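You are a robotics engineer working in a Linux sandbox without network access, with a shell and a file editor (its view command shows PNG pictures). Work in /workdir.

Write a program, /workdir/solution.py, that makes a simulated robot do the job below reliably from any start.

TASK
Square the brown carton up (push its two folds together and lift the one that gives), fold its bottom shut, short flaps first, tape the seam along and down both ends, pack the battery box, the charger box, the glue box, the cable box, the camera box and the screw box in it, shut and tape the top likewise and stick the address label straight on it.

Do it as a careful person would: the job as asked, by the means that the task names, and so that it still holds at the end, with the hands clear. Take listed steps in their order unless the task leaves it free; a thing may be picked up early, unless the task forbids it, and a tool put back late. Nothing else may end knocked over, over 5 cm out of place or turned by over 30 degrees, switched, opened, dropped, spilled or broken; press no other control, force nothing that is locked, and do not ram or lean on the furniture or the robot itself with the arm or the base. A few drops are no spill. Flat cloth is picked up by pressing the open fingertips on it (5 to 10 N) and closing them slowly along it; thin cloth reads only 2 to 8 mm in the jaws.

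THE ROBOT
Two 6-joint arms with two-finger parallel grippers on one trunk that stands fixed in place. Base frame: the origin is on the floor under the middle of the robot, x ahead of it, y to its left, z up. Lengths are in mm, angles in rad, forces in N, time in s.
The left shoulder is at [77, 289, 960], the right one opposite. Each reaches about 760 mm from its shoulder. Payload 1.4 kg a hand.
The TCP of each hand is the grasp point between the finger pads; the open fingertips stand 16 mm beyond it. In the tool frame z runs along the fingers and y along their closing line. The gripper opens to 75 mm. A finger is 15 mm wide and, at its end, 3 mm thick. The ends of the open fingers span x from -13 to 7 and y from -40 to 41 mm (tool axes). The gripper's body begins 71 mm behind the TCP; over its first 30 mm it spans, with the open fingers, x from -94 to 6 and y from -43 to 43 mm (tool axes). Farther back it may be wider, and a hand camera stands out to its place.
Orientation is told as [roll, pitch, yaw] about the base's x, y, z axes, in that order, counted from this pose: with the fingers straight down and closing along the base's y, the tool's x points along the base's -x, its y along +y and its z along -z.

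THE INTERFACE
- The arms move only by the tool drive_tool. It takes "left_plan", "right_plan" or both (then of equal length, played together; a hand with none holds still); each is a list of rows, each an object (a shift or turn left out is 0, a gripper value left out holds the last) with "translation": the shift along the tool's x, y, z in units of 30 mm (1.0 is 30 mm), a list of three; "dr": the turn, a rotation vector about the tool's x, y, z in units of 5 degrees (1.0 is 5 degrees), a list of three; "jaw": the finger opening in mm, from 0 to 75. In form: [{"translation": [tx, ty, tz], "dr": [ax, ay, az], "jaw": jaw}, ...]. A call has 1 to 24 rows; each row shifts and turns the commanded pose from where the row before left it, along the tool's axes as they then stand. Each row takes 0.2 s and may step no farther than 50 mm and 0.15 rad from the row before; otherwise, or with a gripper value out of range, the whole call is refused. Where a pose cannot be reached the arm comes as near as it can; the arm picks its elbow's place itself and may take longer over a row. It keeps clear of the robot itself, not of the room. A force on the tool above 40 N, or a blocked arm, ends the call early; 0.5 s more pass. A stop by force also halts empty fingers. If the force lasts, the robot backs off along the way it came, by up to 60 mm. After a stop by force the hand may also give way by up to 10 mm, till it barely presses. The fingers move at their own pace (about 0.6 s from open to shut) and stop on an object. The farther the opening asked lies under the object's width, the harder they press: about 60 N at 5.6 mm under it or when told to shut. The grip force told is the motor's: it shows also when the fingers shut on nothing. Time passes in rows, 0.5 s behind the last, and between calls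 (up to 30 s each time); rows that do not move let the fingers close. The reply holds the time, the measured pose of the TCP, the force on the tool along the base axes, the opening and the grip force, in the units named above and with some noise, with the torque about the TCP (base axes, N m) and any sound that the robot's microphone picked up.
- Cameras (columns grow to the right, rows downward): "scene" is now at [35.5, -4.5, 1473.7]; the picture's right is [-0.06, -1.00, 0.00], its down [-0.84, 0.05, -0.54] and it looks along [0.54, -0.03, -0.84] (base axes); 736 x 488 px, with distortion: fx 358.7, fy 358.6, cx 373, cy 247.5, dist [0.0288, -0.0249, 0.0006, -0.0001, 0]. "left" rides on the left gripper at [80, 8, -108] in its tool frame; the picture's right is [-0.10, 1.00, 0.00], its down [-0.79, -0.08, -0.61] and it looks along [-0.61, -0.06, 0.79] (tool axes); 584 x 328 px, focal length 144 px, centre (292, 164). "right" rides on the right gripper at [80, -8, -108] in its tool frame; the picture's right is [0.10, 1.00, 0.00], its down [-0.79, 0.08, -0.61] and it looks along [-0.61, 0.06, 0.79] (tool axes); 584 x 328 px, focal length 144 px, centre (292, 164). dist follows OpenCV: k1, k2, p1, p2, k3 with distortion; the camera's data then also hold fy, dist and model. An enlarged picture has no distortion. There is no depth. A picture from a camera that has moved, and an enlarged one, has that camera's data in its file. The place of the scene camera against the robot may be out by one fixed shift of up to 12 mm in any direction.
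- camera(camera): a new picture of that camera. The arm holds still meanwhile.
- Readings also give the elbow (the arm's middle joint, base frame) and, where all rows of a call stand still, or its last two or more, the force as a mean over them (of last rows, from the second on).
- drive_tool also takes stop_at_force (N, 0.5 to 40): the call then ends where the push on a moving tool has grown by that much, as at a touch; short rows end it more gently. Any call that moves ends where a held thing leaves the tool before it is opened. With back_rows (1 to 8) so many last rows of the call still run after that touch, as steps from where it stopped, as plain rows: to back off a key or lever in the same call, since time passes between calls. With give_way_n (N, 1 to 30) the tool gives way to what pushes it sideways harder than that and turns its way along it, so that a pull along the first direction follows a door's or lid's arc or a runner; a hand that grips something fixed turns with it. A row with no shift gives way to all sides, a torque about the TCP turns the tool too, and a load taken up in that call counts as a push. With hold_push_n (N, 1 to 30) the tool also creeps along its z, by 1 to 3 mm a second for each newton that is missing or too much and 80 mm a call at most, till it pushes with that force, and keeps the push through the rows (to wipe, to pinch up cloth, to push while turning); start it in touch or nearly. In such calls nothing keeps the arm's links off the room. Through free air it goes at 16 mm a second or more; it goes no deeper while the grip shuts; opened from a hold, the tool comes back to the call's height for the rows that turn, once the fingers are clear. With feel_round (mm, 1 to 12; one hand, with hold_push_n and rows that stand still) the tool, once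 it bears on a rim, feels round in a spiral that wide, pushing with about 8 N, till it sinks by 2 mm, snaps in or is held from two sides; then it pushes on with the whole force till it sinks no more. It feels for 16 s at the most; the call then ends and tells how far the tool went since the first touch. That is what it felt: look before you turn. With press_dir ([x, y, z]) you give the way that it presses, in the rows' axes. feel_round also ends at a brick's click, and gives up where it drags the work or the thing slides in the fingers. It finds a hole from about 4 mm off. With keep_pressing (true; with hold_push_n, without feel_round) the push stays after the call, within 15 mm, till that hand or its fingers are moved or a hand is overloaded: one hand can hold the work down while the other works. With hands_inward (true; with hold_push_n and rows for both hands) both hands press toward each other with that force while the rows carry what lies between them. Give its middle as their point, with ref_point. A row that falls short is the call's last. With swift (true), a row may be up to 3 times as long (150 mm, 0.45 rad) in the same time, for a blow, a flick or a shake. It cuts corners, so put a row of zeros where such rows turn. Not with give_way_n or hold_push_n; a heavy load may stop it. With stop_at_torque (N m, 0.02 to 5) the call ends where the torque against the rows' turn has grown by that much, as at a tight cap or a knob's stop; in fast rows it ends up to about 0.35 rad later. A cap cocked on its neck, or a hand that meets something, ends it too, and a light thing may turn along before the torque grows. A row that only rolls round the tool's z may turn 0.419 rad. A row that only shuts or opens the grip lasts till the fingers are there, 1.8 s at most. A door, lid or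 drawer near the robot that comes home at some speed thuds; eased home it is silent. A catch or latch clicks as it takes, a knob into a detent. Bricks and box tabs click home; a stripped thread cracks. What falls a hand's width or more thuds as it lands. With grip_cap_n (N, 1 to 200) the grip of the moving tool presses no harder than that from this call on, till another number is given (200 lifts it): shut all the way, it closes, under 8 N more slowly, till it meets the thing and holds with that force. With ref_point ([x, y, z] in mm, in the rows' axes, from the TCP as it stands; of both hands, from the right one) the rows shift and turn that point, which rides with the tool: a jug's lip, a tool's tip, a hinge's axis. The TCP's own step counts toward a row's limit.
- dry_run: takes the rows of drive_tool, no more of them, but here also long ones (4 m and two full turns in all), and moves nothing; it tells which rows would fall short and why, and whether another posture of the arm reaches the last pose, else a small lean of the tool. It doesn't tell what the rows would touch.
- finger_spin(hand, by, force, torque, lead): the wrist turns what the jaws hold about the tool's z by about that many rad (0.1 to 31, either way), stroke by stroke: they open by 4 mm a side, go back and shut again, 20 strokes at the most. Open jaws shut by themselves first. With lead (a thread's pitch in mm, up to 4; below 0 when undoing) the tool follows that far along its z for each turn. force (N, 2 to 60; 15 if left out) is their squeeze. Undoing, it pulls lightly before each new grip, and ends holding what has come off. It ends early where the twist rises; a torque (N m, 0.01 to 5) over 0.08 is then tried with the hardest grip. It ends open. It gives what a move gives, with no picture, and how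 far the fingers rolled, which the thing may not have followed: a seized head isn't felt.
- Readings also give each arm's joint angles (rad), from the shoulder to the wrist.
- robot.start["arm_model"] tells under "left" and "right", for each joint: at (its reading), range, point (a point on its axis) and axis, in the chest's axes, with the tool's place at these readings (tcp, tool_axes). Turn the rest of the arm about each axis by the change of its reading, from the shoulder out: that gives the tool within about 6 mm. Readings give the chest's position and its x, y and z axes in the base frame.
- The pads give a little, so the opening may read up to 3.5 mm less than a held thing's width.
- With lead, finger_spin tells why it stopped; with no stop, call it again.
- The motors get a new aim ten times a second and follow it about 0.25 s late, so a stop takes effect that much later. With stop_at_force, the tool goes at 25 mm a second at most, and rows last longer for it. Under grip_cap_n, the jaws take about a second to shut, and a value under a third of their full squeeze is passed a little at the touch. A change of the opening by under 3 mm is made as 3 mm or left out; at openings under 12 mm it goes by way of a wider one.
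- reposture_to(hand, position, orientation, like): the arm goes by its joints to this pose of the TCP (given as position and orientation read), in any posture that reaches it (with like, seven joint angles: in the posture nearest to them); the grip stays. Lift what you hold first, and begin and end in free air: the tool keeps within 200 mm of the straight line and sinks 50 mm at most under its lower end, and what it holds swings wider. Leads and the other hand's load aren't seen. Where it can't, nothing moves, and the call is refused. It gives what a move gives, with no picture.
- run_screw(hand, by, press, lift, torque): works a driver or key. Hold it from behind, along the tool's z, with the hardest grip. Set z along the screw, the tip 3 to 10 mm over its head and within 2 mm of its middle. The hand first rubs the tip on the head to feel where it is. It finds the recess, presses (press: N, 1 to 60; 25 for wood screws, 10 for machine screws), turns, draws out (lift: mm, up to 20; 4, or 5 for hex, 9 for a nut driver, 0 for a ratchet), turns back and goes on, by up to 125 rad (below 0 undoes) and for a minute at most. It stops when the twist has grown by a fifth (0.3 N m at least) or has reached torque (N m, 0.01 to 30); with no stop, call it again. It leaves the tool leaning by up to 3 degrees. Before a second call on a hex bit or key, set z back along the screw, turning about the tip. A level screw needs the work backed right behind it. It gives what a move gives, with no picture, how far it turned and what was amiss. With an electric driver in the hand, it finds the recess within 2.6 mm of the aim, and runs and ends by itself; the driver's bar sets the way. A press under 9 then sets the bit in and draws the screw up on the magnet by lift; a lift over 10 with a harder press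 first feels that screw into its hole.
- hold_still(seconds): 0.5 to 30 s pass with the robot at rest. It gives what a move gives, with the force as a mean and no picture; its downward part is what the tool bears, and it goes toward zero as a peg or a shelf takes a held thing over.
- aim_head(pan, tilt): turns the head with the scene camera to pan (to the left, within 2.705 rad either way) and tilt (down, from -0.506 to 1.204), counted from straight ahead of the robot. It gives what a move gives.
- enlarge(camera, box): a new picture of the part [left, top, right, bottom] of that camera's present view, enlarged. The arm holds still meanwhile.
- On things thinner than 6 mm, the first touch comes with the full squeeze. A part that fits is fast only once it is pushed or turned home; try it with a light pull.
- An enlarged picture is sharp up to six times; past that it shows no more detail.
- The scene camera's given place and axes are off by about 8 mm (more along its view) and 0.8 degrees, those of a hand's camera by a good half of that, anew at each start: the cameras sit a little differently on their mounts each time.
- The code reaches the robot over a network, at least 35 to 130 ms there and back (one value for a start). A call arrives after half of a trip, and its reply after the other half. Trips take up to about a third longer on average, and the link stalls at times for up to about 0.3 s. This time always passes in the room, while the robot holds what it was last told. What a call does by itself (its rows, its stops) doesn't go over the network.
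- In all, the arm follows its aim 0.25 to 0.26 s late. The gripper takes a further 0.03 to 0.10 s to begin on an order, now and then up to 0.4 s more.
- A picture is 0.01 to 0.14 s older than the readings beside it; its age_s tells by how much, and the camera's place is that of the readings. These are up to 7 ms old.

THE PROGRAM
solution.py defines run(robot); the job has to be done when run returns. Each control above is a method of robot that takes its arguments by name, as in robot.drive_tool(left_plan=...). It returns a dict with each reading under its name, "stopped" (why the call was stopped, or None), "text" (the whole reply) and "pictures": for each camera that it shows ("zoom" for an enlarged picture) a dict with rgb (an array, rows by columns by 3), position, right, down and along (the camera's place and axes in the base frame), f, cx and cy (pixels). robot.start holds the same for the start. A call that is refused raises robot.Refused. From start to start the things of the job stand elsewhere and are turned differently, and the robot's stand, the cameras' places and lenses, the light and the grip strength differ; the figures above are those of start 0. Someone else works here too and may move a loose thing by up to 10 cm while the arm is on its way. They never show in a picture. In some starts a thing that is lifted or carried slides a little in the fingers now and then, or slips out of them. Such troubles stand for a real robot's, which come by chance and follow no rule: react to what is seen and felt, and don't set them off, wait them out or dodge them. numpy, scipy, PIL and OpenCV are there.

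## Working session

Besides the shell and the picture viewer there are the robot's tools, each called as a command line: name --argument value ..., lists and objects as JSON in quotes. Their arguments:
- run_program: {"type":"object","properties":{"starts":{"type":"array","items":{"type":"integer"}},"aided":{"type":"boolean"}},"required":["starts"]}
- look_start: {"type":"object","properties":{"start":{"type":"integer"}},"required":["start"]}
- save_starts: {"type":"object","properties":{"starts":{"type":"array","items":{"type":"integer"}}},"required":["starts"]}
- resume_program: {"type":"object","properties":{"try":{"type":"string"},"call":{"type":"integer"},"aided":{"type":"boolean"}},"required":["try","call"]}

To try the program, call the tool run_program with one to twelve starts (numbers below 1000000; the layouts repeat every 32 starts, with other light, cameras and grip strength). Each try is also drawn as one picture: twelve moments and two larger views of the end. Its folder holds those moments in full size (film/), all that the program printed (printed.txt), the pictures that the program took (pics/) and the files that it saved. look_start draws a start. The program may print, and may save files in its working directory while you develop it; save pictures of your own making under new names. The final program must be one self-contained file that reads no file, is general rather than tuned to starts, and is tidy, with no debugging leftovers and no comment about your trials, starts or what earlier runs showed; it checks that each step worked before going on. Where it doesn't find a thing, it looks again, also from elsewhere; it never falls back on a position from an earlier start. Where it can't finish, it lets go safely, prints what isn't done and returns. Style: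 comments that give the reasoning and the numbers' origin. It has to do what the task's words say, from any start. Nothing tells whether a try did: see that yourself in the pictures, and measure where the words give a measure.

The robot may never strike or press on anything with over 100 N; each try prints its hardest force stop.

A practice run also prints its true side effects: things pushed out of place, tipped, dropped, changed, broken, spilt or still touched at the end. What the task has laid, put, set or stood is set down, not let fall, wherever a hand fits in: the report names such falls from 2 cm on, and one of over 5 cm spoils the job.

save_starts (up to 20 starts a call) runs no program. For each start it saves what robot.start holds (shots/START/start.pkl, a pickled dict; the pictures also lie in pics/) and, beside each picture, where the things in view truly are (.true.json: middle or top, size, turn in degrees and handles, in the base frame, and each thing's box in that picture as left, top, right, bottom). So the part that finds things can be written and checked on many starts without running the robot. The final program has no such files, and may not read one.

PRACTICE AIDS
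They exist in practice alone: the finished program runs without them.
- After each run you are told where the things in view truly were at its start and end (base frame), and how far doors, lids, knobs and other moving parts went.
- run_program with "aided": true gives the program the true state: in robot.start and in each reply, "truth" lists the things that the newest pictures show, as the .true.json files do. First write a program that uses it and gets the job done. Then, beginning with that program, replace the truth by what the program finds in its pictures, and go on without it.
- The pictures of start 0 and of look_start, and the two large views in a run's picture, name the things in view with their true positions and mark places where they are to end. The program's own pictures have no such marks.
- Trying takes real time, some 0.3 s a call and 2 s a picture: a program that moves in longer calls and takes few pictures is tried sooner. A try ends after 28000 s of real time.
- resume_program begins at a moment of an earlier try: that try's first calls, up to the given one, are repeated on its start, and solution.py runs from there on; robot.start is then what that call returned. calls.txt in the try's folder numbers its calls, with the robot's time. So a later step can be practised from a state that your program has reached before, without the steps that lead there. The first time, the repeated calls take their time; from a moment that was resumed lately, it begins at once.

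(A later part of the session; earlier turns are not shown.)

```bash
cd /workdir && cat src/scene.py
```

```text
# ---------------------------------------------------------------- what is where

# Here the arms are out of the scene camera's way.
REST = both(lambda hand: (vec(150, 540 * SIDE[hand], 1000), leaning(60 * SIDE[hand], 0, 0)))
# Pan and tilt of the head: the first shows the whole table, the others are for a second look.
HEAD = ((-0.15, 1.0), (0.2, 1.0), (-0.5, 0.95))
# Fingertip places and leanings from which the left hand looks at the table (mirrored for the right one).
# They turn every joint far enough to tell its zero from the others'.
SURVEY = (((400, 130, 880), (-30, 5, 0, -70)), ((330, 260, 900), (-20, 0, 0, 0)), ((400, 60, 900), (-35, 10, 0, 70)),
          ((430, -20, 900), (-45, 25, 25, 0)), ((350, 120, 900), (-30, 10, -35, 20)), ((450, 60, 930), (-40, 65, 0, 90)),
          ((280, 120, 900), (-45, -12, 0, -30)), ((400, 80, 900), (0, 20, -42, 0)))
# A thing counts as seen when this share of its outline lies on edges of the right colour; less will do where a hand hides some of it.
SEEN, GLIMPSED = 0.5, 0.4


class Scene:
    """What is known about the things on the table, and moves that keep clear of them."""

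    def __init__(self, robot, arms):
        self.robot, self.arms, self.grey = robot, arms, {}
        self.world = {key: np.zeros(len(spread)) for key, spread in ERRORS.items()}
        self.world.update({name: np.zeros(3) for name in ("gun", *BOXES)}, slip=np.zeros(6),
                          label=vec(0, 0, 0, LABEL_HEIGHT), carton=vec(0, 0, 0, FLAT, *[0] * 9))
        self.on_table, self.feeder, self.overview = set(), None, None

    def look(self, camera, box=None):
        if box is None:
            picture = self.robot.camera(camera=camera)["pictures"][camera]
        else:
            picture = self.robot.enlarge(camera=camera, box=box)["pictures"]["zoom"]
        view = View(picture, camera, self.arms.reply)
        # The cameras keep their exposure, so the table's grey is measured once.
        if camera not in self.grey:
            self.grey[camera] = view.table_grey(self.world)
        view.balance(self.grey[camera])
        if camera == "scene":
            view.hide(np.vstack([arm_balls(hand, self.arms.pose(hand), self.arms.width(hand)) for hand in HANDS]), self.world)
        return view

    def look_closer(self, *names):
        """An enlarged scene picture of these things, with 20 px to spare around them."""
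        self.overview.q = both(lambda hand: read_joints(self.arms.reply, hand))
        corners = np.vstack([points for name in names for _, points in self.overview.shape(name, self.world)])
        pixels, size = self.overview.pixels(corners, self.world), vec(*self.overview.light.shape[::-1])
        half = size / 2 * np.clip(((np.ptp(pixels, axis=0) + 40) / size).max(), 0.2, 1)
        middle = np.clip((pixels.min(0) + pixels.max(0)) / 2, half, size - half)
        return self.look("scene", [int(edge) for edge in (*(middle - half), *(middle + half))])

    def aim(self, pan, tilt):
        self.robot.aim_head(pan=pan, tilt=tilt)
        self.overview = self.look("scene")

    def locate(self, name, views, spread=(15, 15, 8), play=25, least=SEEN):
        """Correct a thing's state from these views. False, with the state as it was, if it is not there."""
        before = self.world[name]
        if fit(self.world, views, [name], {name: spread}, (play, 10, 4)) > least:
            return True
        self.world[name] = before
        return False

    def locate_under(self, hand, name):
        """The same with the camera of the hand above it, which hides some of it. Seen from afar, its turn may be
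        well off; the gun's about its roll."""
        view, before, pivot = self.look(hand), self.world[name], ROLL * (name == "gun")
        guesses = [vec(*(local(before, *pivot) - turn(Z, before[2] + turned) @ pivot)[:2], before[2] + turned)
                   for turned in (0, 10, -10, 20, -20, 30, -30, 40, -40)]
        found, share = self.either_side_up(name, lambda: self.best_match(name, guesses, view, (15, 15, 8), (15, 10, 4), 0.6))
        if share > GLIMPSED:
            self.world[name] = found
        return share > GLIMPSED

    def best_match(self, name, guesses, view, spread, plays, enough):
        """The state that fits best when begun from these guesses, the earlier ones first, and its share."""
        best = -1.0
        for guess in guesses:
            trial = {**self.world, name: guess}
            share = fit(trial, [view], [name], {name: spread}, plays)
            if share > best + 0.03:
                best, found = share, trial[name]
            if best > enough:
                break
        return found, best

    def patch_of(self, name, *state):
        """Where in the overview a thing's colours are, or None; state is what follows its x, y and yaw."""
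        place, score = search(self.overview, {**self.world, name: vec(0, 0, 0, *state)}, name, (self.on_table | {"board"}) - {name})
        return place if score > 0.3 else None

    def seek(self, name, fresh=True, least=SEEN):
        """Seek a flat thing on the whole table, if need be with the head turned elsewhere."""
        for aim in HEAD:
            fresh = fresh or aim != HEAD[0]
            if fresh:
                self.aim(*aim)
            place = self.patch_of(name, *self.world[name][3:])
            found = place is not None
            if found:
                self.world[name] = np.r_[place, self.world[name][3:]]
                view = self.look_closer(name) if fresh else self.overview
                if fresh:
                    self.either_side_up(name, lambda: self.best_match(name, [self.world[name]], view, (25, 25, 12), (40, 10, 4), 1))
                found = self.locate(name, [view], (25, 25, 12), 40, least)
            if found:
                break
        if aim != HEAD[0]:
            self.aim(*HEAD[0])
        self.on_table = self.on_table | {name} if found else self.on_table - {name}
        return found

    @staticmethod
    def either_side_up(name, match):
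        """The result of a match. A box that has fallen or toppled may lie on its side: if that fits clearly better,
        BOXES is given its size as it lies."""
        found, share = match()
        if name in BOXES and share < 0.8:
            length, width, height = BOXES[name]
            BOXES[name] = length, height, width
            toppled = match()
            if toppled[1] > max(share + 0.15, 0.6):
                return toppled
            BOXES[name] = length, width, height
        return found, share

    def find(self, name, fresh=True):
        if not self.seek(name, fresh):
            raise Failed(f"the {name} is not in sight")

    def moved_boxes(self):
        """The boxes that someone has moved on the table. One that is seen nowhere counts as hidden where it was."""
        before = {name: self.world[name] for name in BOXES if name in self.on_table}
        view = before and self.look_closer(*before)
        for name, place in before.items():
            if not (self.locate(name, [view]) or self.seek(name)) or np.linalg.norm((self.world[name] - place)[:2]) < 15:
                self.world[name] = place
                self.on_table.add(name)
        return [name for name, place in before.items() if self.world[name] is not place]

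    def turn_right_way_round(self, view):
        """The flat carton's upper layer has a dark slot 170 mm from its left fold and 240 from its right one."""
        state = self.world["carton"]

        def darkness(y):
            line = [[local(state, x, y + across, TABLE + 13) for across in range(-9, 10)] for x in (-120, -100, -80, 80, 100, 120)]
            return -np.nanmean(np.min(lookup(view.light, view.pixels(np.array(line), self.world)), axis=1))

        if darkness(-HALF_LONG) > darkness(HALF_LONG - 2 * HALF_WIDE):
            self.world["carton"] = np.r_[local(state, 0, -2 * HALF_WIDE, 0)[:2], wrap(state[2] + 180), state[3:]]

    def survey(self):
        """Find everything, then let both hands look at it: one fit of all the pictures gives the things' places
        together with the errors of the cameras and the arms."""
        world, marks = self.world, ["carton", *BOXES]
        self.rest()
        self.aim(*HEAD[0])
        world["table"] = find_table(self.overview, world)
        world["board"] = find_board(self.overview, world)
        for name in ("gun", "carton", "label", *BOXES):
            self.find(name, fresh=False)
        self.feeder = world["label"][:3]
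        views = [self.look_closer("carton", "gun"), self.look_closer("label", *BOXES)]
        self.turn_right_way_round(views[0])
        for hand in HANDS:
            own, mirror = [], vec(SIDE[hand], 1, SIDE[hand], SIDE[hand])
            for (x, y, z), lean in SURVEY:
                self.go(hand, tip_at(vec(x, y if hand == "left" else -y - 80, z), leaning(*mirror * lean)))
                own.append(self.look(hand))
            self.rest(hand)
            # The fingers are never far off in their own camera; a wide search would take the gripper's body for them.
            for names, plays in ((marks, (40, 20)), (marks + ["fingers"], (10,))):
                fit(world, own, names, {key: ERRORS[key] for key in (hand, hand + " camera")}, plays)
            views += own
        if fit(world, views, marks + ["fingers"], {**ERRORS, **dict.fromkeys(marks, (30, 30, 10))}, (8, 5, 3)) < 0.7:
            raise Failed("the cameras do not agree on where the things are")
        for hand in HANDS:
            self.arms.arm[hand].calibrate(world[hand])
        world["table"], world["board"] = find_table(self.overview, world), find_board(self.overview, world)
        for name in ("gun", "label"):
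            self.find(name)
        self.feeder = world["label"][:3]

    def fixtures(self):
        """The blocks that stay: the board, made thick, and the feeder with the label that juts from it."""
        if self.feeder is None:
            return []
        middle, K, half = cuboid(board_shape(self.world["board"])[:1], turn(Z, self.world["board"][2]) @ turn(Y, BOARD_LEAN))
        return [(middle + 40 * K[:, 0], K, half + 40 * X), (local(self.feeder, 14, 0, TABLE + 38), turn(Z, self.feeder[2]), vec(72, 60, 38))]

    def block_of(self, name, state=None):
        state = self.world[name] if state is None else state
        if name in BOXES:
            return (*on_table(state, TABLE + BOXES[name][2] / 2), vec(*BOXES[name]) / 2)
        if name == "gun":
            return (*on_table(state, GUN_HEIGHT), vec(155, 64, 29))
        return cuboid(shape_of(name, *state), turn(Z, state[2]))

    def blocks(self, *but):
        return self.fixtures() + [self.block_of(name) for name in self.on_table - {"label", *but}]

    def obstacles(self, name):
        """The blocks to be minded in getting at a thing; it does no harm if the hand brushes the flat carton."""
        return self.blocks(name, *["carton"] * int(self.world["carton"][WALLS] < 10))

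    def room(self, hand, pose, blocks, push=(0, 0, 0), jaw=0.0, carried=None):
        """1 or more where a pose is well within reach and clear of the blocks, below 0 where it may touch one, below -1
        where it cannot be taken. The robot tests its stand against the command, which lies beyond the pose by the bend
        of the joints."""
        arm = self.arms.arm[hand]
        q = arm.joints(*pose)
        if slack(q) < 0:
            return slack(q) / 0.1 - 1
        q = q + arm.bend(q, vec(*push))
        return min(slack(q) / 0.1, (gap_to_stand(hand, pose_for(hand, q)) - arm.off_the_stand) / 10,
                   gap(arm_balls(hand, pose, jaw, arm.carried if carried is None else carried), blocks) / 12)

    def go(self, hand, pose, jaw=None, but=()):
        """A free move: straight in the joints if that is clear, else raised, else drawn in toward the shoulder."""
        arms, arm = self.arms, self.arms.arm[hand]
        start, end, drawn_in = arm.q, arm.joints(*pose), arm.joints(*REST[hand])
        # In free air the hand need not be exact, so it may go a little beyond what the plans allow.
        if slack(end) < -0.08:
            raise Failed(f"the {hand} hand cannot reach {np.round(pose[0])}")
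        other = HANDS[hand == "left"]
        other_arm = arm_balls(other, arms.goal(other), arms.width(other), arms.arm[other].carried)
        blocks, width = self.blocks(*but) + [TABLE_TOP], max(arms.width(hand), jaw or 0)
        pace = 0.6 if len(arm.carried) else 1.0

        def raised(q, by):
            return np.clip(q + vec(0, -by, 0, by, 0, 0), np.minimum(q, LOW + 0.05), np.maximum(q, HIGH - 0.05))

        def rating(route):
            path = [arm.goal] + arms.arc(hand, route, 0.6)
            gaps = np.array([min(gap(balls, blocks), gap_between(balls, other_arm) - 20, gap_to_stand(hand, step))
                             for step in path for balls in [arm_balls(hand, step, width, arm.carried)]])
            # 20 mm are wanted, except near an end that has less itself.
            steps = np.arange(len(path))
            return 1.2 + (gaps - np.minimum(20, np.minimum(gaps[0] + 4 * steps, gaps[-1] + 4 * steps[::-1]))).min() / 10

        routes = [[start, end]] + [[start, raised(start, a), raised(end, b), end]
                                   for a, b in ((0, 0.15), (0.15, 0), (0.15, 0.15), (0, 0.3), (0.3, 0), (0.3, 0.3), (0.5, 0.5))]
        routes += [[start, raised(start, a), np.r_[start[0], drawn_in[1:]], np.r_[end[0], drawn_in[1:]], raised(end, a), end] for a in (0.2, 0.4)]
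        route, mark = best_of(routes, rating)
        if mark < -1.5:
            raise Failed(f"the {hand} hand has no clear way to {np.round(pose[0])}")
        arm.trim[:] = 0
        arms.play({hand: arms.arc(hand, route, pace)}, jaw=None if jaw is None else {hand: jaw}, push={hand: np.zeros(3)})

    def rest(self, *hands):
        for hand in hands or HANDS:
            if apart(self.arms.goal(hand), REST[hand])[0] > 30 or self.arms.width(hand) > 5:
                self.go(hand, REST[hand], jaw=0)

    def see_carton(self, *others):
        """Look at the standing carton, which may also be in one of the other given states. Unless nearly all of an
        outline fits, seek it at the middle of the brown patch too, turned either way; the best match counts."""
        state = self.world["carton"]
        # Only the uppermost flaps move, and these only till they are shut for good.
        uppermost = np.repeat([round(state[TIPPED]) == tipped for tipped in (1, 3)], 4)
        spread = (15, 15, 8, 6, *12 * (uppermost & (state[4:12] != 90)))

        found, share = self.best_match("carton", (state, *others), self.look_closer("carton"), spread, (25, 10, 4), 0.96)
        if share > 0.85:
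            self.world["carton"] = found
            return
        self.aim(*HEAD[0])
        card = from_above(self.overview, self.world, self.overview.likeliest("card"), TABLE + 90)
        brown = patches(over_table(self.world) & (card > 0.5), 130 ** 2)
        # Till some flaps are shut, it may have been pushed out of square as well.
        slants = () if np.any(state[4:12] == 90) else (60, 30, 120)
        kinds = [state, *others] + [np.r_[kind[:3], walls, kind[4:]] for walls in slants for kind in (state, *others)]

        def on_patch(kind, turned):
            rest = np.r_[kind[2] + turned, kind[3:]]
            middle = np.vstack([points for _, points in shape_of("carton", 0, 0, *rest)]).mean(0)
            return np.r_[brown[0].mean(0) - middle[:2], rest]

        # From afar the carton's outline is much the same whichever side is up, so a closer look decides that.
        guesses = [state, *others] + [on_patch(kind, turned) for kind in kinds for turned in range(-45, 46, 15) if brown]
        matches, shares = zip(*(self.best_match("carton", [guess for guess in guesses if guess[TIPPED] == tipped], self.overview,
                                                (50, 50, 12, 25, *spread[4:]), (60, 25, 10, 4), 0.96)
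                                for tipped in dict.fromkeys(kind[TIPPED] for kind in kinds)))
        self.world["carton"] = matches[0]
        found, share = self.best_match("carton", matches, self.look_closer("carton"), spread, (25, 10, 4), 0.96)
        # The close picture is sharp enough to lose the edge of a lower flap that is bent by a few degrees.
        if share <= (0.55 if max(shares) > 0.8 else 0.65):
            self.world["carton"] = state
            raise Failed("the carton is not in sight as it should be")
        self.world["carton"] = found

    def sees_inside(self, name):
        """Whether the left hand, over the open carton, sees that box's colour on 6 square cm of its inside."""
        view = self.look("left")
        spots = np.array([[local(self.world["carton"], a, b, TABLE + 30) for a in range(-80, 81, 3)] for b in range(-110, 111, 3)])
        pixels = view.pixels(spots, self.world)
        if material_of(name) == "white":
            # In the shade of the walls white may be darker than the table, but it is still twice as bright as the card.
            light = lookup(view.light, pixels)
            like = (light > 2 * np.nanmedian(light)) & (np.linalg.norm(lookup(view.tint, pixels), axis=2) < 0.2)
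        else:
            like = lookup(view.likeliest(name).astype(np.float32), pixels) > 0.4
        return np.sum(like) * 3 ** 2 > 600

    def sees_tape(self, top):
        """Whether the card is redder in the middle than beside it, all along the seam and down both end walls. The
        tape's ratio of red to green is 8 to 23 % above the card's, except where it glints: there it is brighter."""
        place, from_head = self.world["carton"], self.look_closer("carton")
        self.go("right", peering_pose(place, top))
        from_hand = self.look("right")
        self.rest("right")

        def colour(view, stations, *asides):
            points = np.array([[local(place, aside, *station) for aside in asides] for station in stations])
            return np.nanmean(lookup(np.log(view.rgb + 1), view.pixels(points, self.world)), axis=1)

        def taped(view, stations, glint=math.inf):
            red, green, _ = (colour(view, stations, -11, -7, 7, 11) - colour(view, stations, -60, -45, 45, 60)).T
            return np.all((red - green > 0.04) | (red > glint))

        near, far = ([(end * (HALF_LONG + CARD), top - down) for down in (18, 32)] for end in (1, -1))
        return taped(from_head, [(along, top) for along in range(-100, 101, 25)], 0.12) and taped(from_head, near) and taped(from_hand, far)
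```

```bash
cd /workdir && sed -n '1036,1066p' runs/142_start1162/log.txt | cut -c1-200; sed -n '940,968p' runs/142_start1162/log.txt | cut -c1-200; cat tmp/sv5.py | head -30; ls runs/142_start1162/pics | tail -60 | tr '\n' ' '
```

```text
[780 1375]  m2 r:[ 430 -218  897] lag[ 0 -1  1] P[0 0 0] w0 
[781 1378]  m13 r:[ 154 -541  983] lag[-2 -2  1] P[0 0 0] w0 
[782 1378]  FIT carton 0.86 [782] [ 414.2 -173.7   44.9   88.1   90.    90.    90.    90.    90.    90.    90.    90.     3. ] | true 
[783 1378]  FIT label 1.00 [783] [ 381.7 -208.9  -45.1  846.5] | true None
[783 1378] ===== put the tape gun back
[783 1378] > return_gun
[783 1378]  > refind gun
[783 1378]  > take gun
[784 1382]   m11 r:[ 236 -784  811] lag[-3  1  0] P[0 0 0] w45 
[785 1382]   FIT gun 0.39 [785] [ 299.5 -751.3   10.2] | true None
[785 1382]   FIT gun 0.28 [785] [ 309.3 -755.9   23.4] | true None
[785 1382]   FIT gun 0.31 [785] [ 312.3 -749.3    5.7] | true None
[785 1382]   FIT gun 0.28 [785] [ 310.9 -758.    28.3] | true None
[785 1382]   FIT gun 0.25 [785] [ 300.2 -734.9  -11.3] | true None
[785 1382]   FIT gun 0.25 [785] [ 314.1 -762.1   35.8] | true None
[785 1382]   FIT gun 0.25 [785] [ 300.2 -728.4  -21.4] | true None
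[785 1382]   FIT gun 0.27 [785] [ 321.1 -765.1   46.9] | true None
[785 1382]   FIT gun 0.23 [785] [ 300.1 -724.8  -27.8] | true None
[786 1385]   m11 r:[ 154 -541  983] lag[-2 -2  1] P[0 0 0] w0 
[794 1393]   EXC take Failed('the gun is not in sight')
[794 1393]  EXC return_gun Failed('the gun is not in sight')
[794 1393] > back_off
[795 1394]  m3 l:[149 539 985] lag[1 2 1] P[0 0 0] w0 r:[ 156 -539  983] lag[-2 -1  0] P[0 0 0] w0 
[796 1395]  m1 l:[149 539 985] lag[1 2 1] P[0 0 0] w0 
[797 1395]  m1 r:[ 156 -539  983] lag[-2 -1  0] P[0 0 0] w0 
[797 1395] > return_gun
[797 1395]  > refind gun
[805 1403]   EXC refind Failed('the gun is not in sight')
[805 1403]  EXC return_gun Failed('the gun is not in sight')
[805 1403] > back_off
[806 1405]  m3 l:[148 537 984] lag[2 2 1] P[0 0 0] w0 r:[ 158 -538  982] lag[-2 -2  1] P[0 0 0] w0 
[704 1245]   m4 r:[ 441 -784  784] lag[-2  3 -1] P[0 0 0] w22 
[705 1246]   m1 r:[ 440 -776  781] lag[-1 -4  2] P[0 0 0] w22 
[706 1247]   m1 r:[ 440 -778  781] lag[-1 -3  2] P[0 0 0] w22 
[707 1248]   m4 r:[ 439 -777  780] lag[  0  -3 -13] P[0 0 0] w22 
[708 1250]   m1 r:[ 232 -783  741] lag[ 3 -2  1] P[0 0 0] w38 
[709 1251]   m5 r:[ 235 -787  813] lag[0 3 2] P[0 0 0] w38 
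[710 1251]   FIT gun 0.59 [710] [ 288.1 -756.1    9.9] | true None
[710 1251]   FIT gun 0.60 [710] [ 287.5 -751.3   12.9] | true None
[710 1251]   FIT gun 0.53 [710] [ 286.3 -754.2   11.3] | true None
[710 1251]   FIT gun 0.42 [710] [ 293.7 -759.3   28.6] | true None
[710 1251]   FIT gun 0.40 [710] [ 283.3 -737.9   -8.1] | true None
[710 1251]   FIT gun 0.39 [710] [ 297.8 -765.7   38.6] | true None
[710 1251]   FIT gun 0.39 [710] [ 283.4 -729.9  -20. ] | true None
[710 1251]   FIT gun 0.43 [710] [ 304.5 -767.1   48.9] | true None
[710 1251]   FIT gun 0.38 [710] [ 283.8 -726.5  -25.4] | true None
[711 1255]  m16 r:[ 155 -543  983] lag[-3  0  1] P[0 0 0] w0 
[712 1255]  FIT carton 0.89 [712] [453.3 -92.3  47.9  88.1  90.   90.   90.   90.   90.   88.1  90.   84.    3. ] | true 
[712 1255]  FIT carton 0.70 [712] [452.9 -92.2  47.9  88.3  90.   90.   90.   90.   90.   53.7  90.   54.4   3. ] | true 
[712 1255]  FIT carton 0.78 [712] [453.1 -92.3  48.   88.2  90.   90.   90.   90.   90.   53.7  90.   26.4   3. ] | true 
[712 1255]  FIT carton 0.58 [712] [453.2 -92.3  47.9  88.2  90.   90.   90.   90.   90.   53.5  90.    0.3   3. ] | true 
[712 1255]  FIT carton 0.67 [712] [452.9 -92.2  47.9  88.3  90.   90.   90.   90.   90.   25.5  90.   53.9   3. ] | true 
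[712 1255]  FIT carton 0.69 [712] [453.1 -92.3  48.   88.1  90.   90.   90.   90.   90.   26.4  90.   26.4   3. ] | true 
[712 1255]  FIT carton 0.54 [712] [453.2 -92.3  47.9  88.2  90.   90.   90.   90.   90.   26.3  90.    0.3   3. ] | true 
[712 1255]  FIT carton 0.70 [712] [452.9 -92.2  48.   88.   90.   90.   90.   90.   90.   -0.2  90.   55.2   3. ] | true 
[712 1255]  FIT carton 0.75 [712] [453.1 -92.3  48.   88.1  90.   90.   90.   90.   90.   -0.2  90.   26.4   3. ] | true 
[712 1255]  FIT carton 0.57 [712] [453.2 -92.3  47.9  88.1  90.   90.   90.   90.   90.   -0.2  90.    0.4   3. ] | true 
[714 1260]  m20 r:[ 633 -208  850] lag[-4 -3 -3] P[0 0 0] w0 
[716 1265]  m20 r:[ 154 -541  984] lag[-2 -2  0] P[0 0 0] w0 
[716 1265] ===== stick the label on
exec(open('/workdir/tmp/rf.py').read().split("if __name__")[0])
ims=[]
for a in sys.argv[1:]:
    run,ns=a.split(':'); d,R=rec(run)
    for n in ns.split(','):
        k=min(R['views'],key=lambda k:abs(k-int(n))); im=np.ascontiguousarray(view_of(d,R,k).rgb[:,:,::-1].astype(np.uint8)); cv2.putText(im,str(k),(5,20),0,0.7,(0,255,255),2); ims.append(im)
tile(ims,2 if len(ims)<5 else 3,640 if len(ims)<5 else 500)
795_left.json 795_left.png 806_left.json 806_left.png 807_zoom.json 807_zoom.png 843_zoom.json 843_zoom.png 844_zoom.json 844_zoom.png 846_right.json 846_right.png 849_scene.json 849_scene.png 851_scene.json 851_scene.png 853_scene.json 853_scene.png 855_scene.json 855_scene.png 860_scene.json 860_scene.png 862_scene.json 862_scene.png 864_scene.json 864_scene.png 866_scene.json 866_scene.png 871_scene.json 871_scene.png 873_scene.json 873_scene.png 875_scene.json 875_scene.png 877_scene.json 877_scene.png 882_scene.json 882_scene.png 884_scene.json 884_scene.png 886_scene.json 886_scene.png 888_scene.json 888_scene.png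 893_scene.json 893_scene.png 895_scene.json 895_scene.png 897_scene.json 897_scene.png 899_scene.json 899_scene.png 904_scene.json 904_scene.png 906_scene.json 906_scene.png 908_scene.json 908_scene.png 910_scene.json 910_scene.png 
```

View /workdir/tmp/t.png

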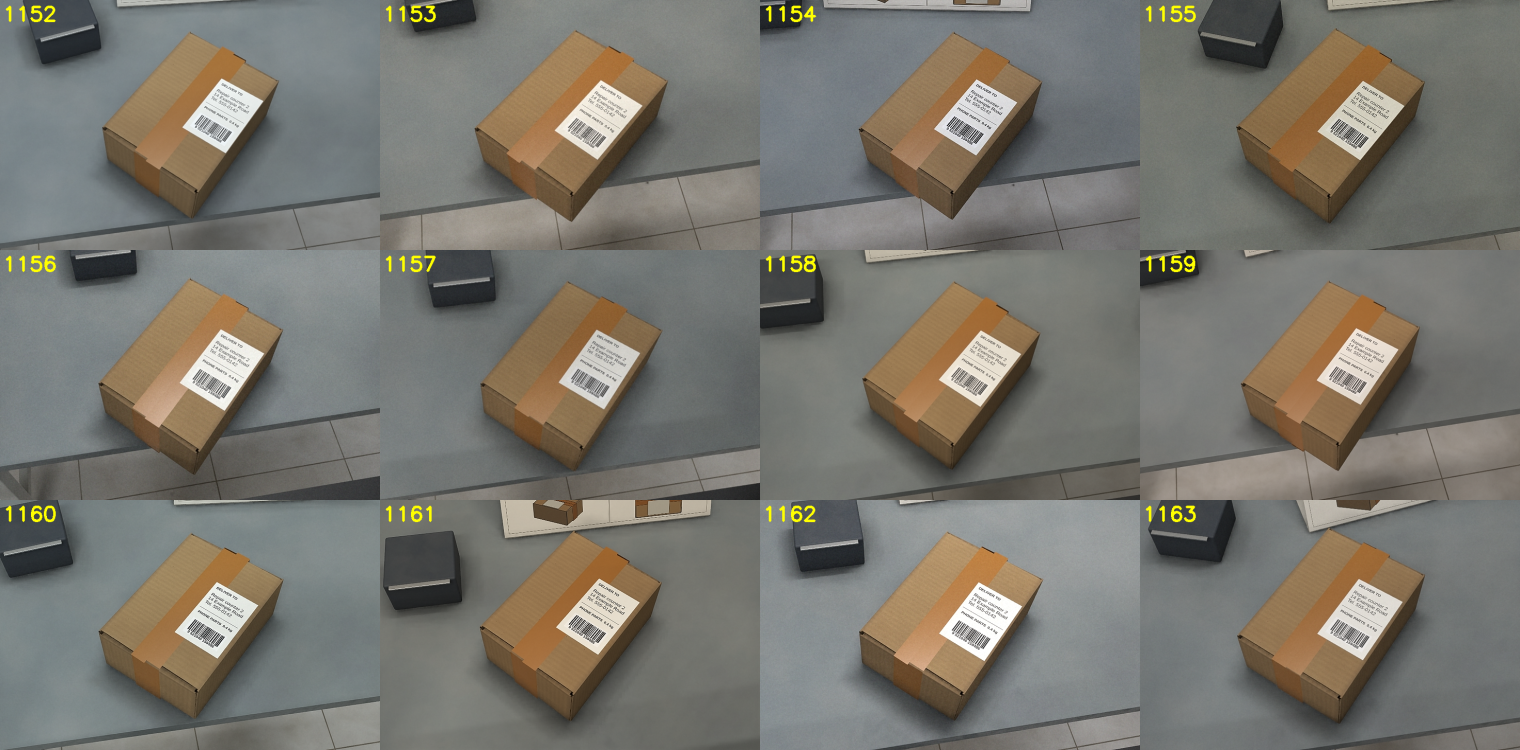

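```bash
cd /workdir && cat src/find.py
```

```text
# ---------------------------------------------------------------- finding things that may be anywhere

CELL = 3.0
# The table is 1330 wide and 700 deep; its last part lies in the wall's shadow and holds nothing.
TABLE_WIDE, TABLE_USED = 1330.0, 620.0
GRID = np.stack(np.meshgrid(np.arange(120, 1100, CELL), np.arange(-1000, 650, CELL), 0.0, indexing="ij"), -1)[:, :, 0]


def from_above(view, world, image, height):
    """The image as it would look from straight above, if all in it lay at this height."""
    return np.nan_to_num(lookup(image.astype(np.float32), view.pixels(GRID + height * Z, world)))


def over_table(world):
    return np.all((GRID[..., :2] > world["table"][0]) & (GRID[..., :2] < world["table"][1]), axis=2)


def paint(canvas, corners, grow=0):
    """Fill the convex hull of corners (column, row), grown by so many cells."""
    hull = cv2.convexHull(np.round(corners).astype(np.int32))
    cv2.fillConvexPoly(canvas, hull, 1)
    if grow:
        cv2.polylines(canvas, [hull], True, 1, 2 * grow)


def patches(mask, least):
    """The cells of each patch of at least so many square mm, the largest first."""
    count, number, stats, _ = cv2.connectedComponentsWithStats(mask.astype(np.uint8))
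    areas = stats[:, cv2.CC_STAT_AREA] * CELL ** 2
    return [GRID[number == k][:, :2] for k in sorted(range(1, count), key=lambda k: -areas[k]) if areas[k] > least]


def find_table(view, world):
    """Near right and far left corner. The table stands square to the robot and is bluer than the floor round it, by
    0.1 or more: its near and its left edge are where that colour begins and ends most sharply."""
    warmth = cv2.GaussianBlur(view.tint[..., 0] - view.tint[..., 1], (0, 0), 1)
    alike = from_above(view, world, np.clip(1 - np.abs(warmth) / 0.08, 0, 1) * (view.light > 0.6), TABLE)
    x, y = GRID[:, 0, 0], GRID[0, :, 1]

    def edge(places, profile, low, high):
        rise = np.convolve(profile, [1] * 6 + [0] + [-1] * 6, "same") / 6 * (low < places) * (places < high)
        if rise.max() < 0.2:
            raise Failed("the table's edge is not in sight")
        return places[rise.argmax()]

    near = edge(x, alike[:, (-700 < y) & (y < 300)].mean(1), 140, 450)
    left = edge(y, -alike[(near < x) & (x < near + 330)].mean(0), 250, 600)
    return np.array([(near, left - TABLE_WIDE), (near + TABLE_USED, left)])


def find_board(view, world):
    """Middle (x, y) and yaw of the instruction board's foot: the longest side of the white patch that faces the robot."""
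    white = over_table(world) & (from_above(view, world, view.likeliest("white"), TABLE) > 0.4)
    found = patches(cv2.morphologyEx(white.astype(np.uint8), cv2.MORPH_CLOSE, np.ones((4, 4))), 130 ** 2)
    if not found:
        raise Failed("the instruction board is not in sight")
    hull = cv2.approxPolyDP(cv2.convexHull(found[0].astype(np.float32)), 8, True)[:, 0].astype(float)
    a, b = max(zip(hull, np.roll(hull, -1, 0)), key=lambda side: side[0][1] - side[1][1])
    return vec(*(a + b) / 2, heading(a - b) - 90)


def search(view, world, name, known):
    """Slide and turn a thing's shape over the table to where its colours fill it and end at its outline; what
    the known things cover is left out. Gives that place and a score of at most 1."""
    def shape(yaw):
        return shape_of(name, 0, 0, yaw, *world[name][3:])

    covered = np.zeros(view.light.shape, np.uint8)
    for _, points in sum((view.shape(other, world) for other in known), []):
        corners = view.pixels(points, world)
        if np.all(np.abs(corners) < 5000):
            paint(covered, corners, 1)
    parts = shape(0)
    maps = {material: from_above(view, world, view.likeliest(material) * (1 - covered), points[:, 2].mean()) for material, points in parts}
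    half = int(max(np.linalg.norm(points[:, :2], axis=1).max() for _, points in parts) / CELL) + 6
    allowed, best = over_table(world), (None, -1.0)
    for yaw in range(-90, 270 if name == "gun" else 90, 5 if name == "carton" else 10):
        score = 0
        for material, image in maps.items():
            inner, outer = np.zeros((2, 2 * half + 1, 2 * half + 1), np.float32)
            for points in (points for kind, points in shape(yaw) if kind == material):
                paint(inner, points[:, 1::-1] / CELL + half)
                paint(outer, points[:, 1::-1] / CELL + half, 5)
            rim = outer - inner
            score = score + cv2.filter2D(image, -1, inner / inner.sum() - 0.8 * rim / rim.sum()) * allowed / len(maps)
        if score.max() > best[1]:
            best = vec(*GRID[np.unravel_index(score.argmax(), score.shape)][:2], yaw), float(score.max())
    return best
```

```bash
cd /workdir && cat tmp/rf.py | head -40; python3 - <<'E'
import cv2,numpy as np
d='runs/142_start1162/pics/'
ims=[cv2.imread(d+f) for f in ('846_right.png','849_scene.png','851_scene.png','853_scene.png')]
ims=[cv2.resize(i,(736,488)) for i in ims]
cv2.imwrite('tmp/t.png',np.vstack([np.hstack(ims[:2]),np.hstack(ims[2:])]))
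E
```

```text
"""rf.py RUN:CALL ... : redo the recorded fits at those calls with the present code, and draw them"""
exec(open('/workdir/tmp/v2.py').read())
import glob
def rec(run):
    d=glob.glob(f'/workdir/runs/{run}*')[0];return d,pickle.load(open(d+'/rec.pkl','rb'))
def view_of(d,R,n):
    v=View.__new__(View);vars(v).update(R['views'][n]);f=sorted((x for x in glob.glob(f'{d}/pics/*.png') if '/000_' not in x),key=lambda x:int(x.split('/')[-1].split('_')[0]))[list(R['views']).index(n)]
    v.rgb=cv2.imread(f)[:,:,::-1].astype(np.float32);v.balance(R['grey'][v.name]);return v
def drawfit(v,names,w,s=1):
    im=cv2.resize(v.rgb[:,:,::-1].astype(np.uint8),None,fx=s,fy=s,interpolation=cv2.INTER_CUBIC)
    for n in names:
        if n=='fingers' and v.name=='scene': continue
        sh=v.shape(n,w)
        for p in v.outline(sh,w)[1]:
            if np.isfinite(p).all() and abs(p).max()<5000: cv2.circle(im,(int(p[0]*s),int(p[1]*s)),1,(255,0,255),-1)
        for p in v.edges(sh,w,4)[2]: cv2.circle(im,(int(p[0]*s),int(p[1]*s)),1,(0,255,0),-1)
    return im
def tile(ims,cols=2,W=760):
    ims=[cv2.resize(im,(W,int(im.shape[0]*W/im.shape[1])),interpolation=cv2.INTER_AREA) for im in ims];ims+=[ims[0]*0]*(-len(ims)%cols);rows=[]
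    for i in range(0,len(ims),cols):
        H=max(im.shape[0] for im in ims[i:i+cols]);rows.append(np.hstack([np.pad(im,((0,H-im.shape[0]),(0,0),(0,0))) for im in ims[i:i+cols]]))
    cv2.imwrite('/workdir/tmp/t.png',np.vstack(rows))
if __name__=='__main__':
    ims=[]
    for a in sys.argv[1:]:
        run,n=a.split(':');d,R=rec(run)
        _,w,vs,names,free,plays,share,after=[f for f in R['fits'] if f[0]==int(n)][0]
        V=[view_of(d,R,k) for k in vs];sh=fit(w,V,names,free,plays);print(a,names,'%.2f was %.2f'%(sh,share),[w[k] for k in free])
        ims+=[drawfit(v,names,w,2) for v in V]
    tile(ims,2,640)
```

View /workdir/tmp/t.png

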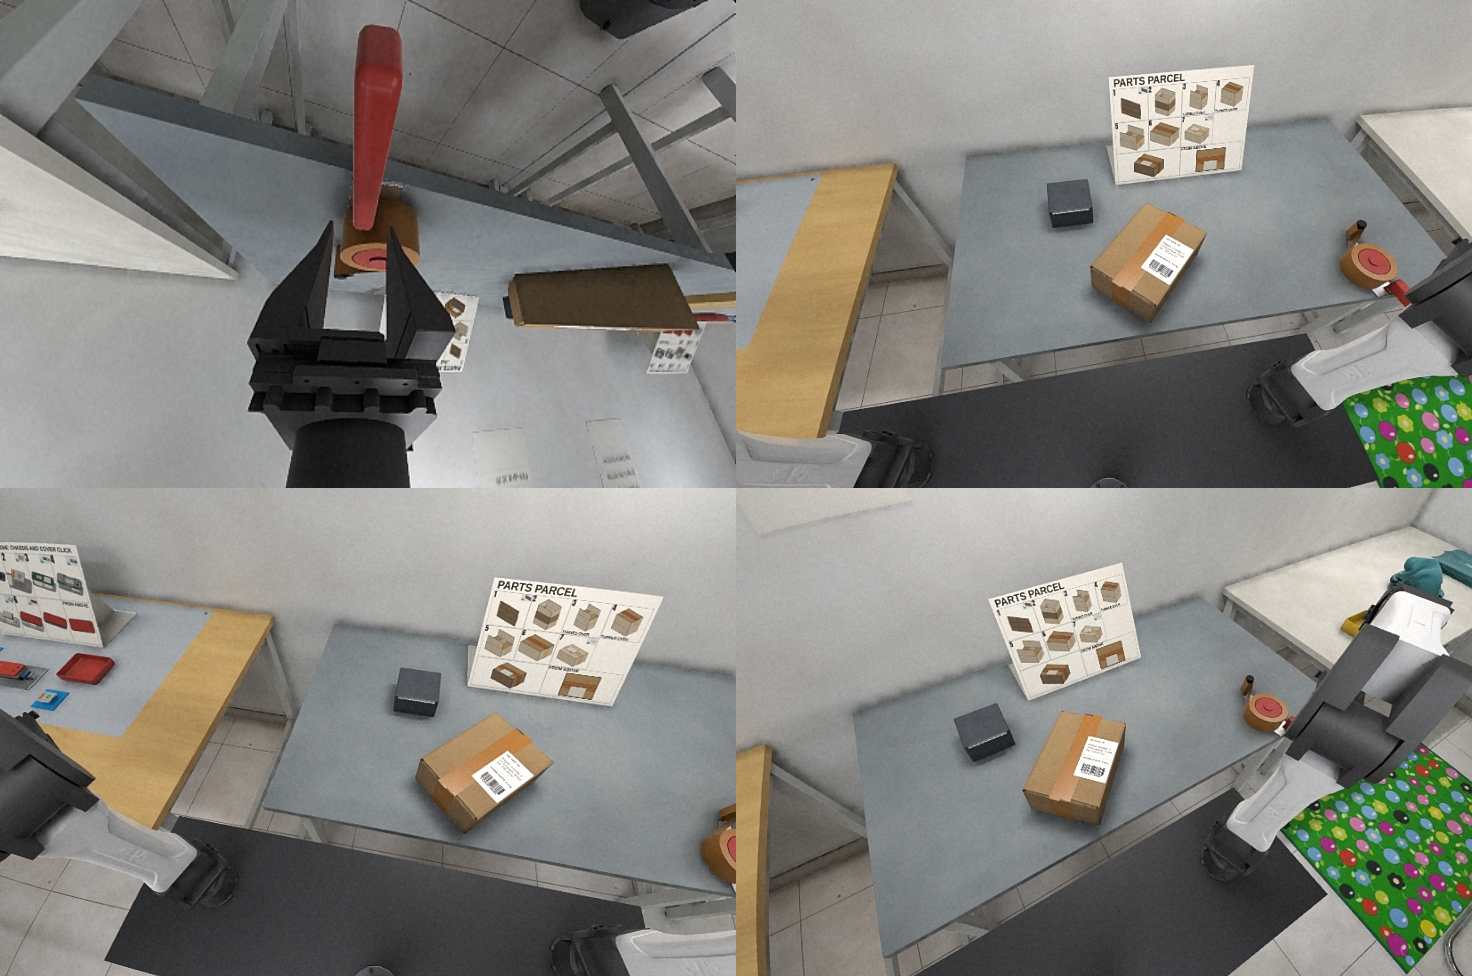

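```bash
cd /workdir && python3 -W ignore tmp/rf.py 142_start1162:785 142_start1162:710 142_start1162:118 142_start1162:293; cat src/see.py
```

```text
142_start1162:785 ['gun'] 0.39 was 0.39 [array([ 299.5, -751.3,   10.2])]
142_start1162:710 ['gun'] 0.59 was 0.59 [array([ 288.1, -756.1,    9.9])]
142_start1162:118 ['gun'] 0.41 was 0.41 [array([ 308. , -759.8,    4.6])]
142_start1162:293 ['gun'] 0.47 was 0.47 [array([ 290.5, -762.7,    5.1])]


# ---------------------------------------------------------------- seeing

# Share of red and of blue in each material, after dividing by the table's grey; that takes out the
# camera's colour cast and the light. The white things are told by their brightness instead.
TINTS = {"card": (0.29, -0.29), "battery": (-0.19, -0.08), "glue": (0.03, 0.23), "cable": (-0.33, 0.39),
         "camera": (0.68, -0.37), "screw": (0.43, -0.58), "red": (0.72, -0.39), "tape": (0.5, -0.46)}

# How large the unknown errors may be (mm, degrees). The scene camera: shift and turn. An arm: the zeros
# of its joints and a shift. A hand's camera: shift and turn on its mount.
ERRORS = {"scene": vec(12, 12, 12, 0.8, 0.8, 0.8),
          **{hand: vec(0.4, 0.4, 0.7, 2.5, 1.3, 2, 10, 4, 3) for hand in HANDS},
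          **{hand + " camera": vec(3, 3, 7, 0.3, 0.3, 0.3) for hand in HANDS}}


def moved(pose, error):
    """A pose shifted and turned along its own axes."""
    return pose[0] + pose[1] @ error[:3], pose[1] @ from_rotvec(np.radians(error[3:]))


def gun_in_hand(slip):
    """The gun's pose in the tool frame, after it has slipped so much from the taping grip."""
    return compose(moved((np.zeros(3), np.eye(3)), slip), inverse(TAPE_GRIP))


def lookup(image, pixels):
    """The image between its pixels (whose middles lie at half numbers); NaN outside."""
    flat = (pixels.reshape(-1, pixels.shape[-2], 2) - 0.5).astype(np.float32)
    found = cv2.remap(image, flat[..., 0], flat[..., 1], cv2.INTER_LINEAR, borderValue=(np.nan,) * 4)
    return found.reshape(pixels.shape[:-1] + image.shape[2:])


class View:
    """One picture, and where things fall in it. world holds the states of things and the errors."""

    def __init__(self, picture, camera, reading):
        self.name, self.rgb = camera, picture["rgb"].astype(np.float32)
        self.pose = np.array(picture["position"]), np.column_stack([picture[k] for k in ("right", "down", "along")])
        self.focal, self.centre = vec(picture["f"], picture.get("fy", picture["f"])), vec(picture["cx"], picture["cy"])
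        self.dist = picture.get("dist", np.zeros(5))
        self.q = {hand: read_joints(reading, hand) for hand in HANDS}
        if camera in HANDS:
            p, R = read_pose(reading, camera)
            self.mount = R.T @ (self.pose[0] - p), R.T @ self.pose[1]

    def camera(self, world):
        if self.name not in HANDS:
            return moved(self.pose, world["scene"])
        return moved(compose(self.tool(self.name, world), self.mount), world[self.name + " camera"])

    def tool(self, hand, world):
        p, R = pose_for(hand, self.q[hand] + np.radians(world[hand][:6]))
        return p + world[hand][6:], R

    def shape(self, name, world):
        if name == "fingers":
            return finger_shape(self.tool(self.name, world))
        if name == "slip":
            return gun_shape(compose(self.tool("right", world), gun_in_hand(world["slip"])))
        return shape_of(name, *world[name])

    def pixels(self, points, world):
        """NaN for points behind the lens."""
        p, axes = self.camera(world)
        seen = (points - p) @ axes
        flat = seen[..., :2] / np.where(seen[..., 2:] > 15, seen[..., 2:], np.nan)
        k1, k2, p1, p2, k3 = self.dist
        r2 = np.minimum((flat ** 2).sum(-1, keepdims=True), 2.0)
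        skew = 2 * (flat @ vec(p2, p1))[..., None] * flat + r2 * vec(p2, p1)
        return (flat * (1 + r2 * (k1 + r2 * (k2 + r2 * k3))) + skew) * self.focal + self.centre

    def table_grey(self, world):
        """The table's colour. Of the area where it must be, about a tenth at most is bluer and more than a quarter is
        bare, whatever the camera's cast. The lower half of a hand's picture is left out: it shows the black gripper."""
        spots = np.array([[(x, y, TABLE) for x in range(360, 700, 8)] for y in range(-560, 320, 8)])
        rgb = self.rgb[:int(self.centre[1])] if self.name in HANDS else self.rgb
        colours = lookup(rgb + 1, np.nan_to_num(self.pixels(spots, world), nan=-9)).reshape(-1, 3)
        blue = np.log(colours[:, 2] / colours[:, 0])
        colours = colours[np.abs(blue - np.nanpercentile(blue, 80)) < 0.09] - 1
        grey = np.median(colours, axis=0)
        return np.median(colours[np.abs(colours / grey - 1).max(1) < 0.3], axis=0)

    def balance(self, grey):
        relative = cv2.GaussianBlur(self.rgb, (0, 0), 0.6) / grey.astype(np.float32)
        self.light = relative.mean(2)
        self.tint = (relative[..., ::2] - self.light[..., None]) / (self.light[..., None] + 0.02)
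        self.matches = {}

    def hide(self, balls, world):
        """Leave out what these balls cover."""
        p, axes = self.camera(world)
        radii = (balls[:, 3] + 8) * self.focal[0] / ((balls[:, :3] - p) @ axes[:, 2])
        cover = np.zeros(self.light.shape, np.uint8)
        for middle, radius in zip(self.pixels(balls[:, :3], world), radii):
            if np.all(np.abs(middle) < 5000):
                cv2.circle(cover, tuple(map(int, middle)), int(radius), 1, -1)
        self.light[cover > 0] = self.tint[cover > 0] = np.nan

    def match(self, material):
        """1 where the picture has that material's colour, 0 on the table; NaN on the black gripper."""
        if material not in self.matches:
            if material == "red":
                # Red and blue together are short of green: that tells the gun's hub from its orange roll.
                like = np.clip((self.tint.sum(2) - 0.07) / 0.2, 0, 1) * (self.tint[..., 0] > 0.2)
                like[(self.light < 0.27) & (self.tint[..., 0] < 0.3)] = np.nan
            elif material in TINTS:
                tint = np.float32(TINTS[material])
                like = np.clip(1 - np.linalg.norm(self.tint - tint, axis=2) / np.linalg.norm(tint), 0, 0.8) / 0.8
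                like[self.light < 0.27] = np.nan
            elif material == "black":
                like = np.clip((0.85 - self.light) / 0.5, 0, 1)
            else:
                # White is about 1.6 times as bright as what lies round it, in a shadow too.
                like = np.log(np.clip(self.light, 0.5, 2)) / math.log(1.6)
            self.matches[material] = like.astype(np.float32)
        return self.matches[material]

    def likeliest(self, material):
        """Its match, but only where no material of a truly different colour fits better."""
        if material == "white":
            return np.clip((self.light - 1.1) / 0.45, 0, 1) * (np.linalg.norm(self.tint, axis=2) < 0.2)
        off = {other: np.linalg.norm(self.tint - np.float32(tint), axis=2) for other, tint in TINTS.items()}
        return np.nan_to_num(self.match(material)) * (off[material] < np.min(list(off.values()), axis=0) + 0.04)

    def outline(self, shape, world):
        """Points on the silhouette of a shape made of convex parts: their weights on the shape's corners,
        their pixels, the outward normals and the part that each belongs to."""
        corners = self.pixels(np.vstack([points for _, points in shape]), world)
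        cover, rows, first = np.zeros(self.rgb.shape[:2], np.uint8), [], 0
        materials = [material for material, _ in shape]
        for part, (material, points) in enumerate(shape):
            # A few corners may lie beside or behind the lens.
            own = first + np.flatnonzero(np.all(np.abs(corners[first:first + len(points)]) < 5000, axis=1))
            if len(own) > 0.88 * len(points):
                hull = own[cv2.convexHull(corners[own].astype(np.float32), returnPoints=False)[:, 0]]
                cv2.fillConvexPoly(cover, np.round((corners[hull] - 0.5) * 16).astype(np.int32), 1 + materials.index(material), shift=4)
                for a, b in zip(hull, np.roll(hull, -1)):
                    step = corners[b] - corners[a]
                    count = min(int(np.linalg.norm(step) / 3), 24)
                    rows += [(a, b, (k + 0.5) / count, *unit(vec(step[1], -step[0])), part) for k in range(count)]
            first += len(points)
        rows = np.array(rows).reshape(-1, 6)
        mix = np.eye(first)[rows[:, 0].astype(int)] * (1 - rows[:, 2:3]) + np.eye(first)[rows[:, 1].astype(int)] * rows[:, 2:3]
        at, normal = self.pixels(mix @ np.vstack([points for _, points in shape]), world), rows[:, 3:5]
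        part = rows[:, 5].astype(int)
        outside = lookup(cover.astype(np.float32), (at + 2.5 * normal)[None])[0] if len(rows) else np.zeros(0)
        free = np.abs(outside - [1 + materials.index(materials[k]) for k in part]) > 0.9
        return mix[free], at[free], normal[free], part[free]

    def contrast(self, shape, part, at, normal):
        """How much more like its part's material the picture is just inside each point than just outside."""
        found = np.full(at.shape[:-1], np.nan, np.float32)
        for material in {material for material, _ in shape}:
            own = np.array([shape[k][0] == material for k in part], bool)
            if own.any():
                image, here, across = self.match(material), at[:, own], normal[own]
                found[:, own] = sum(lookup(image, here - d * across) - lookup(image, here + d * across) for d in (0.7, 1.8)) / 2
        return found

    def edges(self, shape, world, play):
        """Where the silhouette truly is: shifted as a whole by up to play mm, then point by point across.
        Gives the corner weights, normals and pixels of the points found, and how many could be expected."""
        mix, at, normal, part = self.outline(shape, world)
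        if len(at) < 8:
            return mix[:0], normal[:0], at[:0], len(at)
        p, axes = self.camera(world)
        reach_px = min(play * self.focal[0] / max((shape[0][1].mean(0) - p) @ axes[:, 2], 60), 90)
        if reach_px > 4:
            steps = np.linspace(-reach_px, reach_px, 2 * int(reach_px / 2) + 1)
            shifts, few = np.array(list(itertools.product(steps, steps))), slice(None, None, 1 + len(at) // 120)
            score = np.nan_to_num(self.contrast(shape, part[few], at[few] + shifts[:, None], normal[few])).mean(1)
            at = at + shifts[np.argmax(score * (1 - 0.15 * np.linalg.norm(shifts, axis=1) / reach_px))]
        across = np.arange(-1, 1.01, 1 / 12) * np.clip(reach_px / 2, 3, 12)
        strength = self.contrast(shape, part, at + across[:, None, None] * normal, normal)
        lit, strength = np.isfinite(strength[len(across) // 2]), np.nan_to_num(strength)
        best = strength.argmax(0)
        peak = np.maximum(strength - 0.6 * strength.max(0), 0) * (np.abs(across[:, None] - across[best]) < 2.5)
        good = (strength.max(0) > 0.3) & (best > 0) & (best < len(across) - 1)
        offset = (across @ peak)[good] / peak.sum(0)[good]
        return mix[good], normal[good], at[good] + offset[:, None] * normal[good], max(np.sum(lit | good), len(at) / 3)


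def fit(world, views, names, free, plays):
    """Adjust the free entries of world, each within about the given spreads, till the named shapes' silhouettes
    lie on the pictures' edges; once for each of the narrowing plays. Gives the share of the outline in view that
    was found."""
    spread = np.concatenate([np.pad(free[key], (0, len(world[key]) - len(free[key]))) for key in free])
    expected = np.concatenate([world[key] * (key not in ERRORS) for key in free])
    state = np.concatenate([world[key] for key in free])
    cuts, loose = np.cumsum([len(world[key]) for key in free])[:-1], np.flatnonzero(spread)

    def shapes(view, world):
        return [view.shape(name, world) for name in names if name != "fingers" or view.name in HANDS]

    def misses(state):
        trial = {**world, **dict(zip(free, np.split(state, cuts)))}
        corners = [np.vstack([points for _, points in sum(shapes(view, trial), [])]) for view in views]
        return np.concatenate([((view.pixels(mix @ own, trial) - at) * normal).sum(1)
                               for view, own, (mix, normal, at) in zip(views, corners, targets)])

    for play in plays:
        found = [[view.edges(shape, world, play) for shape in shapes(view, world)] for view in views]
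        targets = [(block_diag(*[f[0] for f in row]), *(np.vstack([f[k] for f in row]) for k in (1, 2))) for row in found]
        if sum(len(at) for _, _, at in targets) < 8:
            return 0.0
        for _ in range(3):
            miss = np.nan_to_num(misses(state), nan=99.0)
            slopes = np.nan_to_num([(misses(state + np.eye(len(state))[k] * 0.01) - miss) * 100 * spread[k] for k in loose]).T
            # Neighbouring points err together, so each counts as if it were 3 px unsure; outliers fade out.
            weight = 1 / (1 + (miss / max(0.7, 2 * np.median(np.abs(miss)))) ** 2) / 3 ** 2
            slopes = np.where(miss[:, None] == 99.0, 0, slopes)
            pull = slopes.T @ (weight * miss) + (state - expected)[loose] / spread[loose]
            state[loose] -= spread[loose] * np.linalg.solve(slopes.T @ (weight[:, None] * slopes) + np.eye(len(loose)), pull)
        world.update(zip(free, np.split(state.copy(), cuts)))
    return float(np.sum(np.abs(miss) < 2) / sum(f[3] for row in found for f in row))
```

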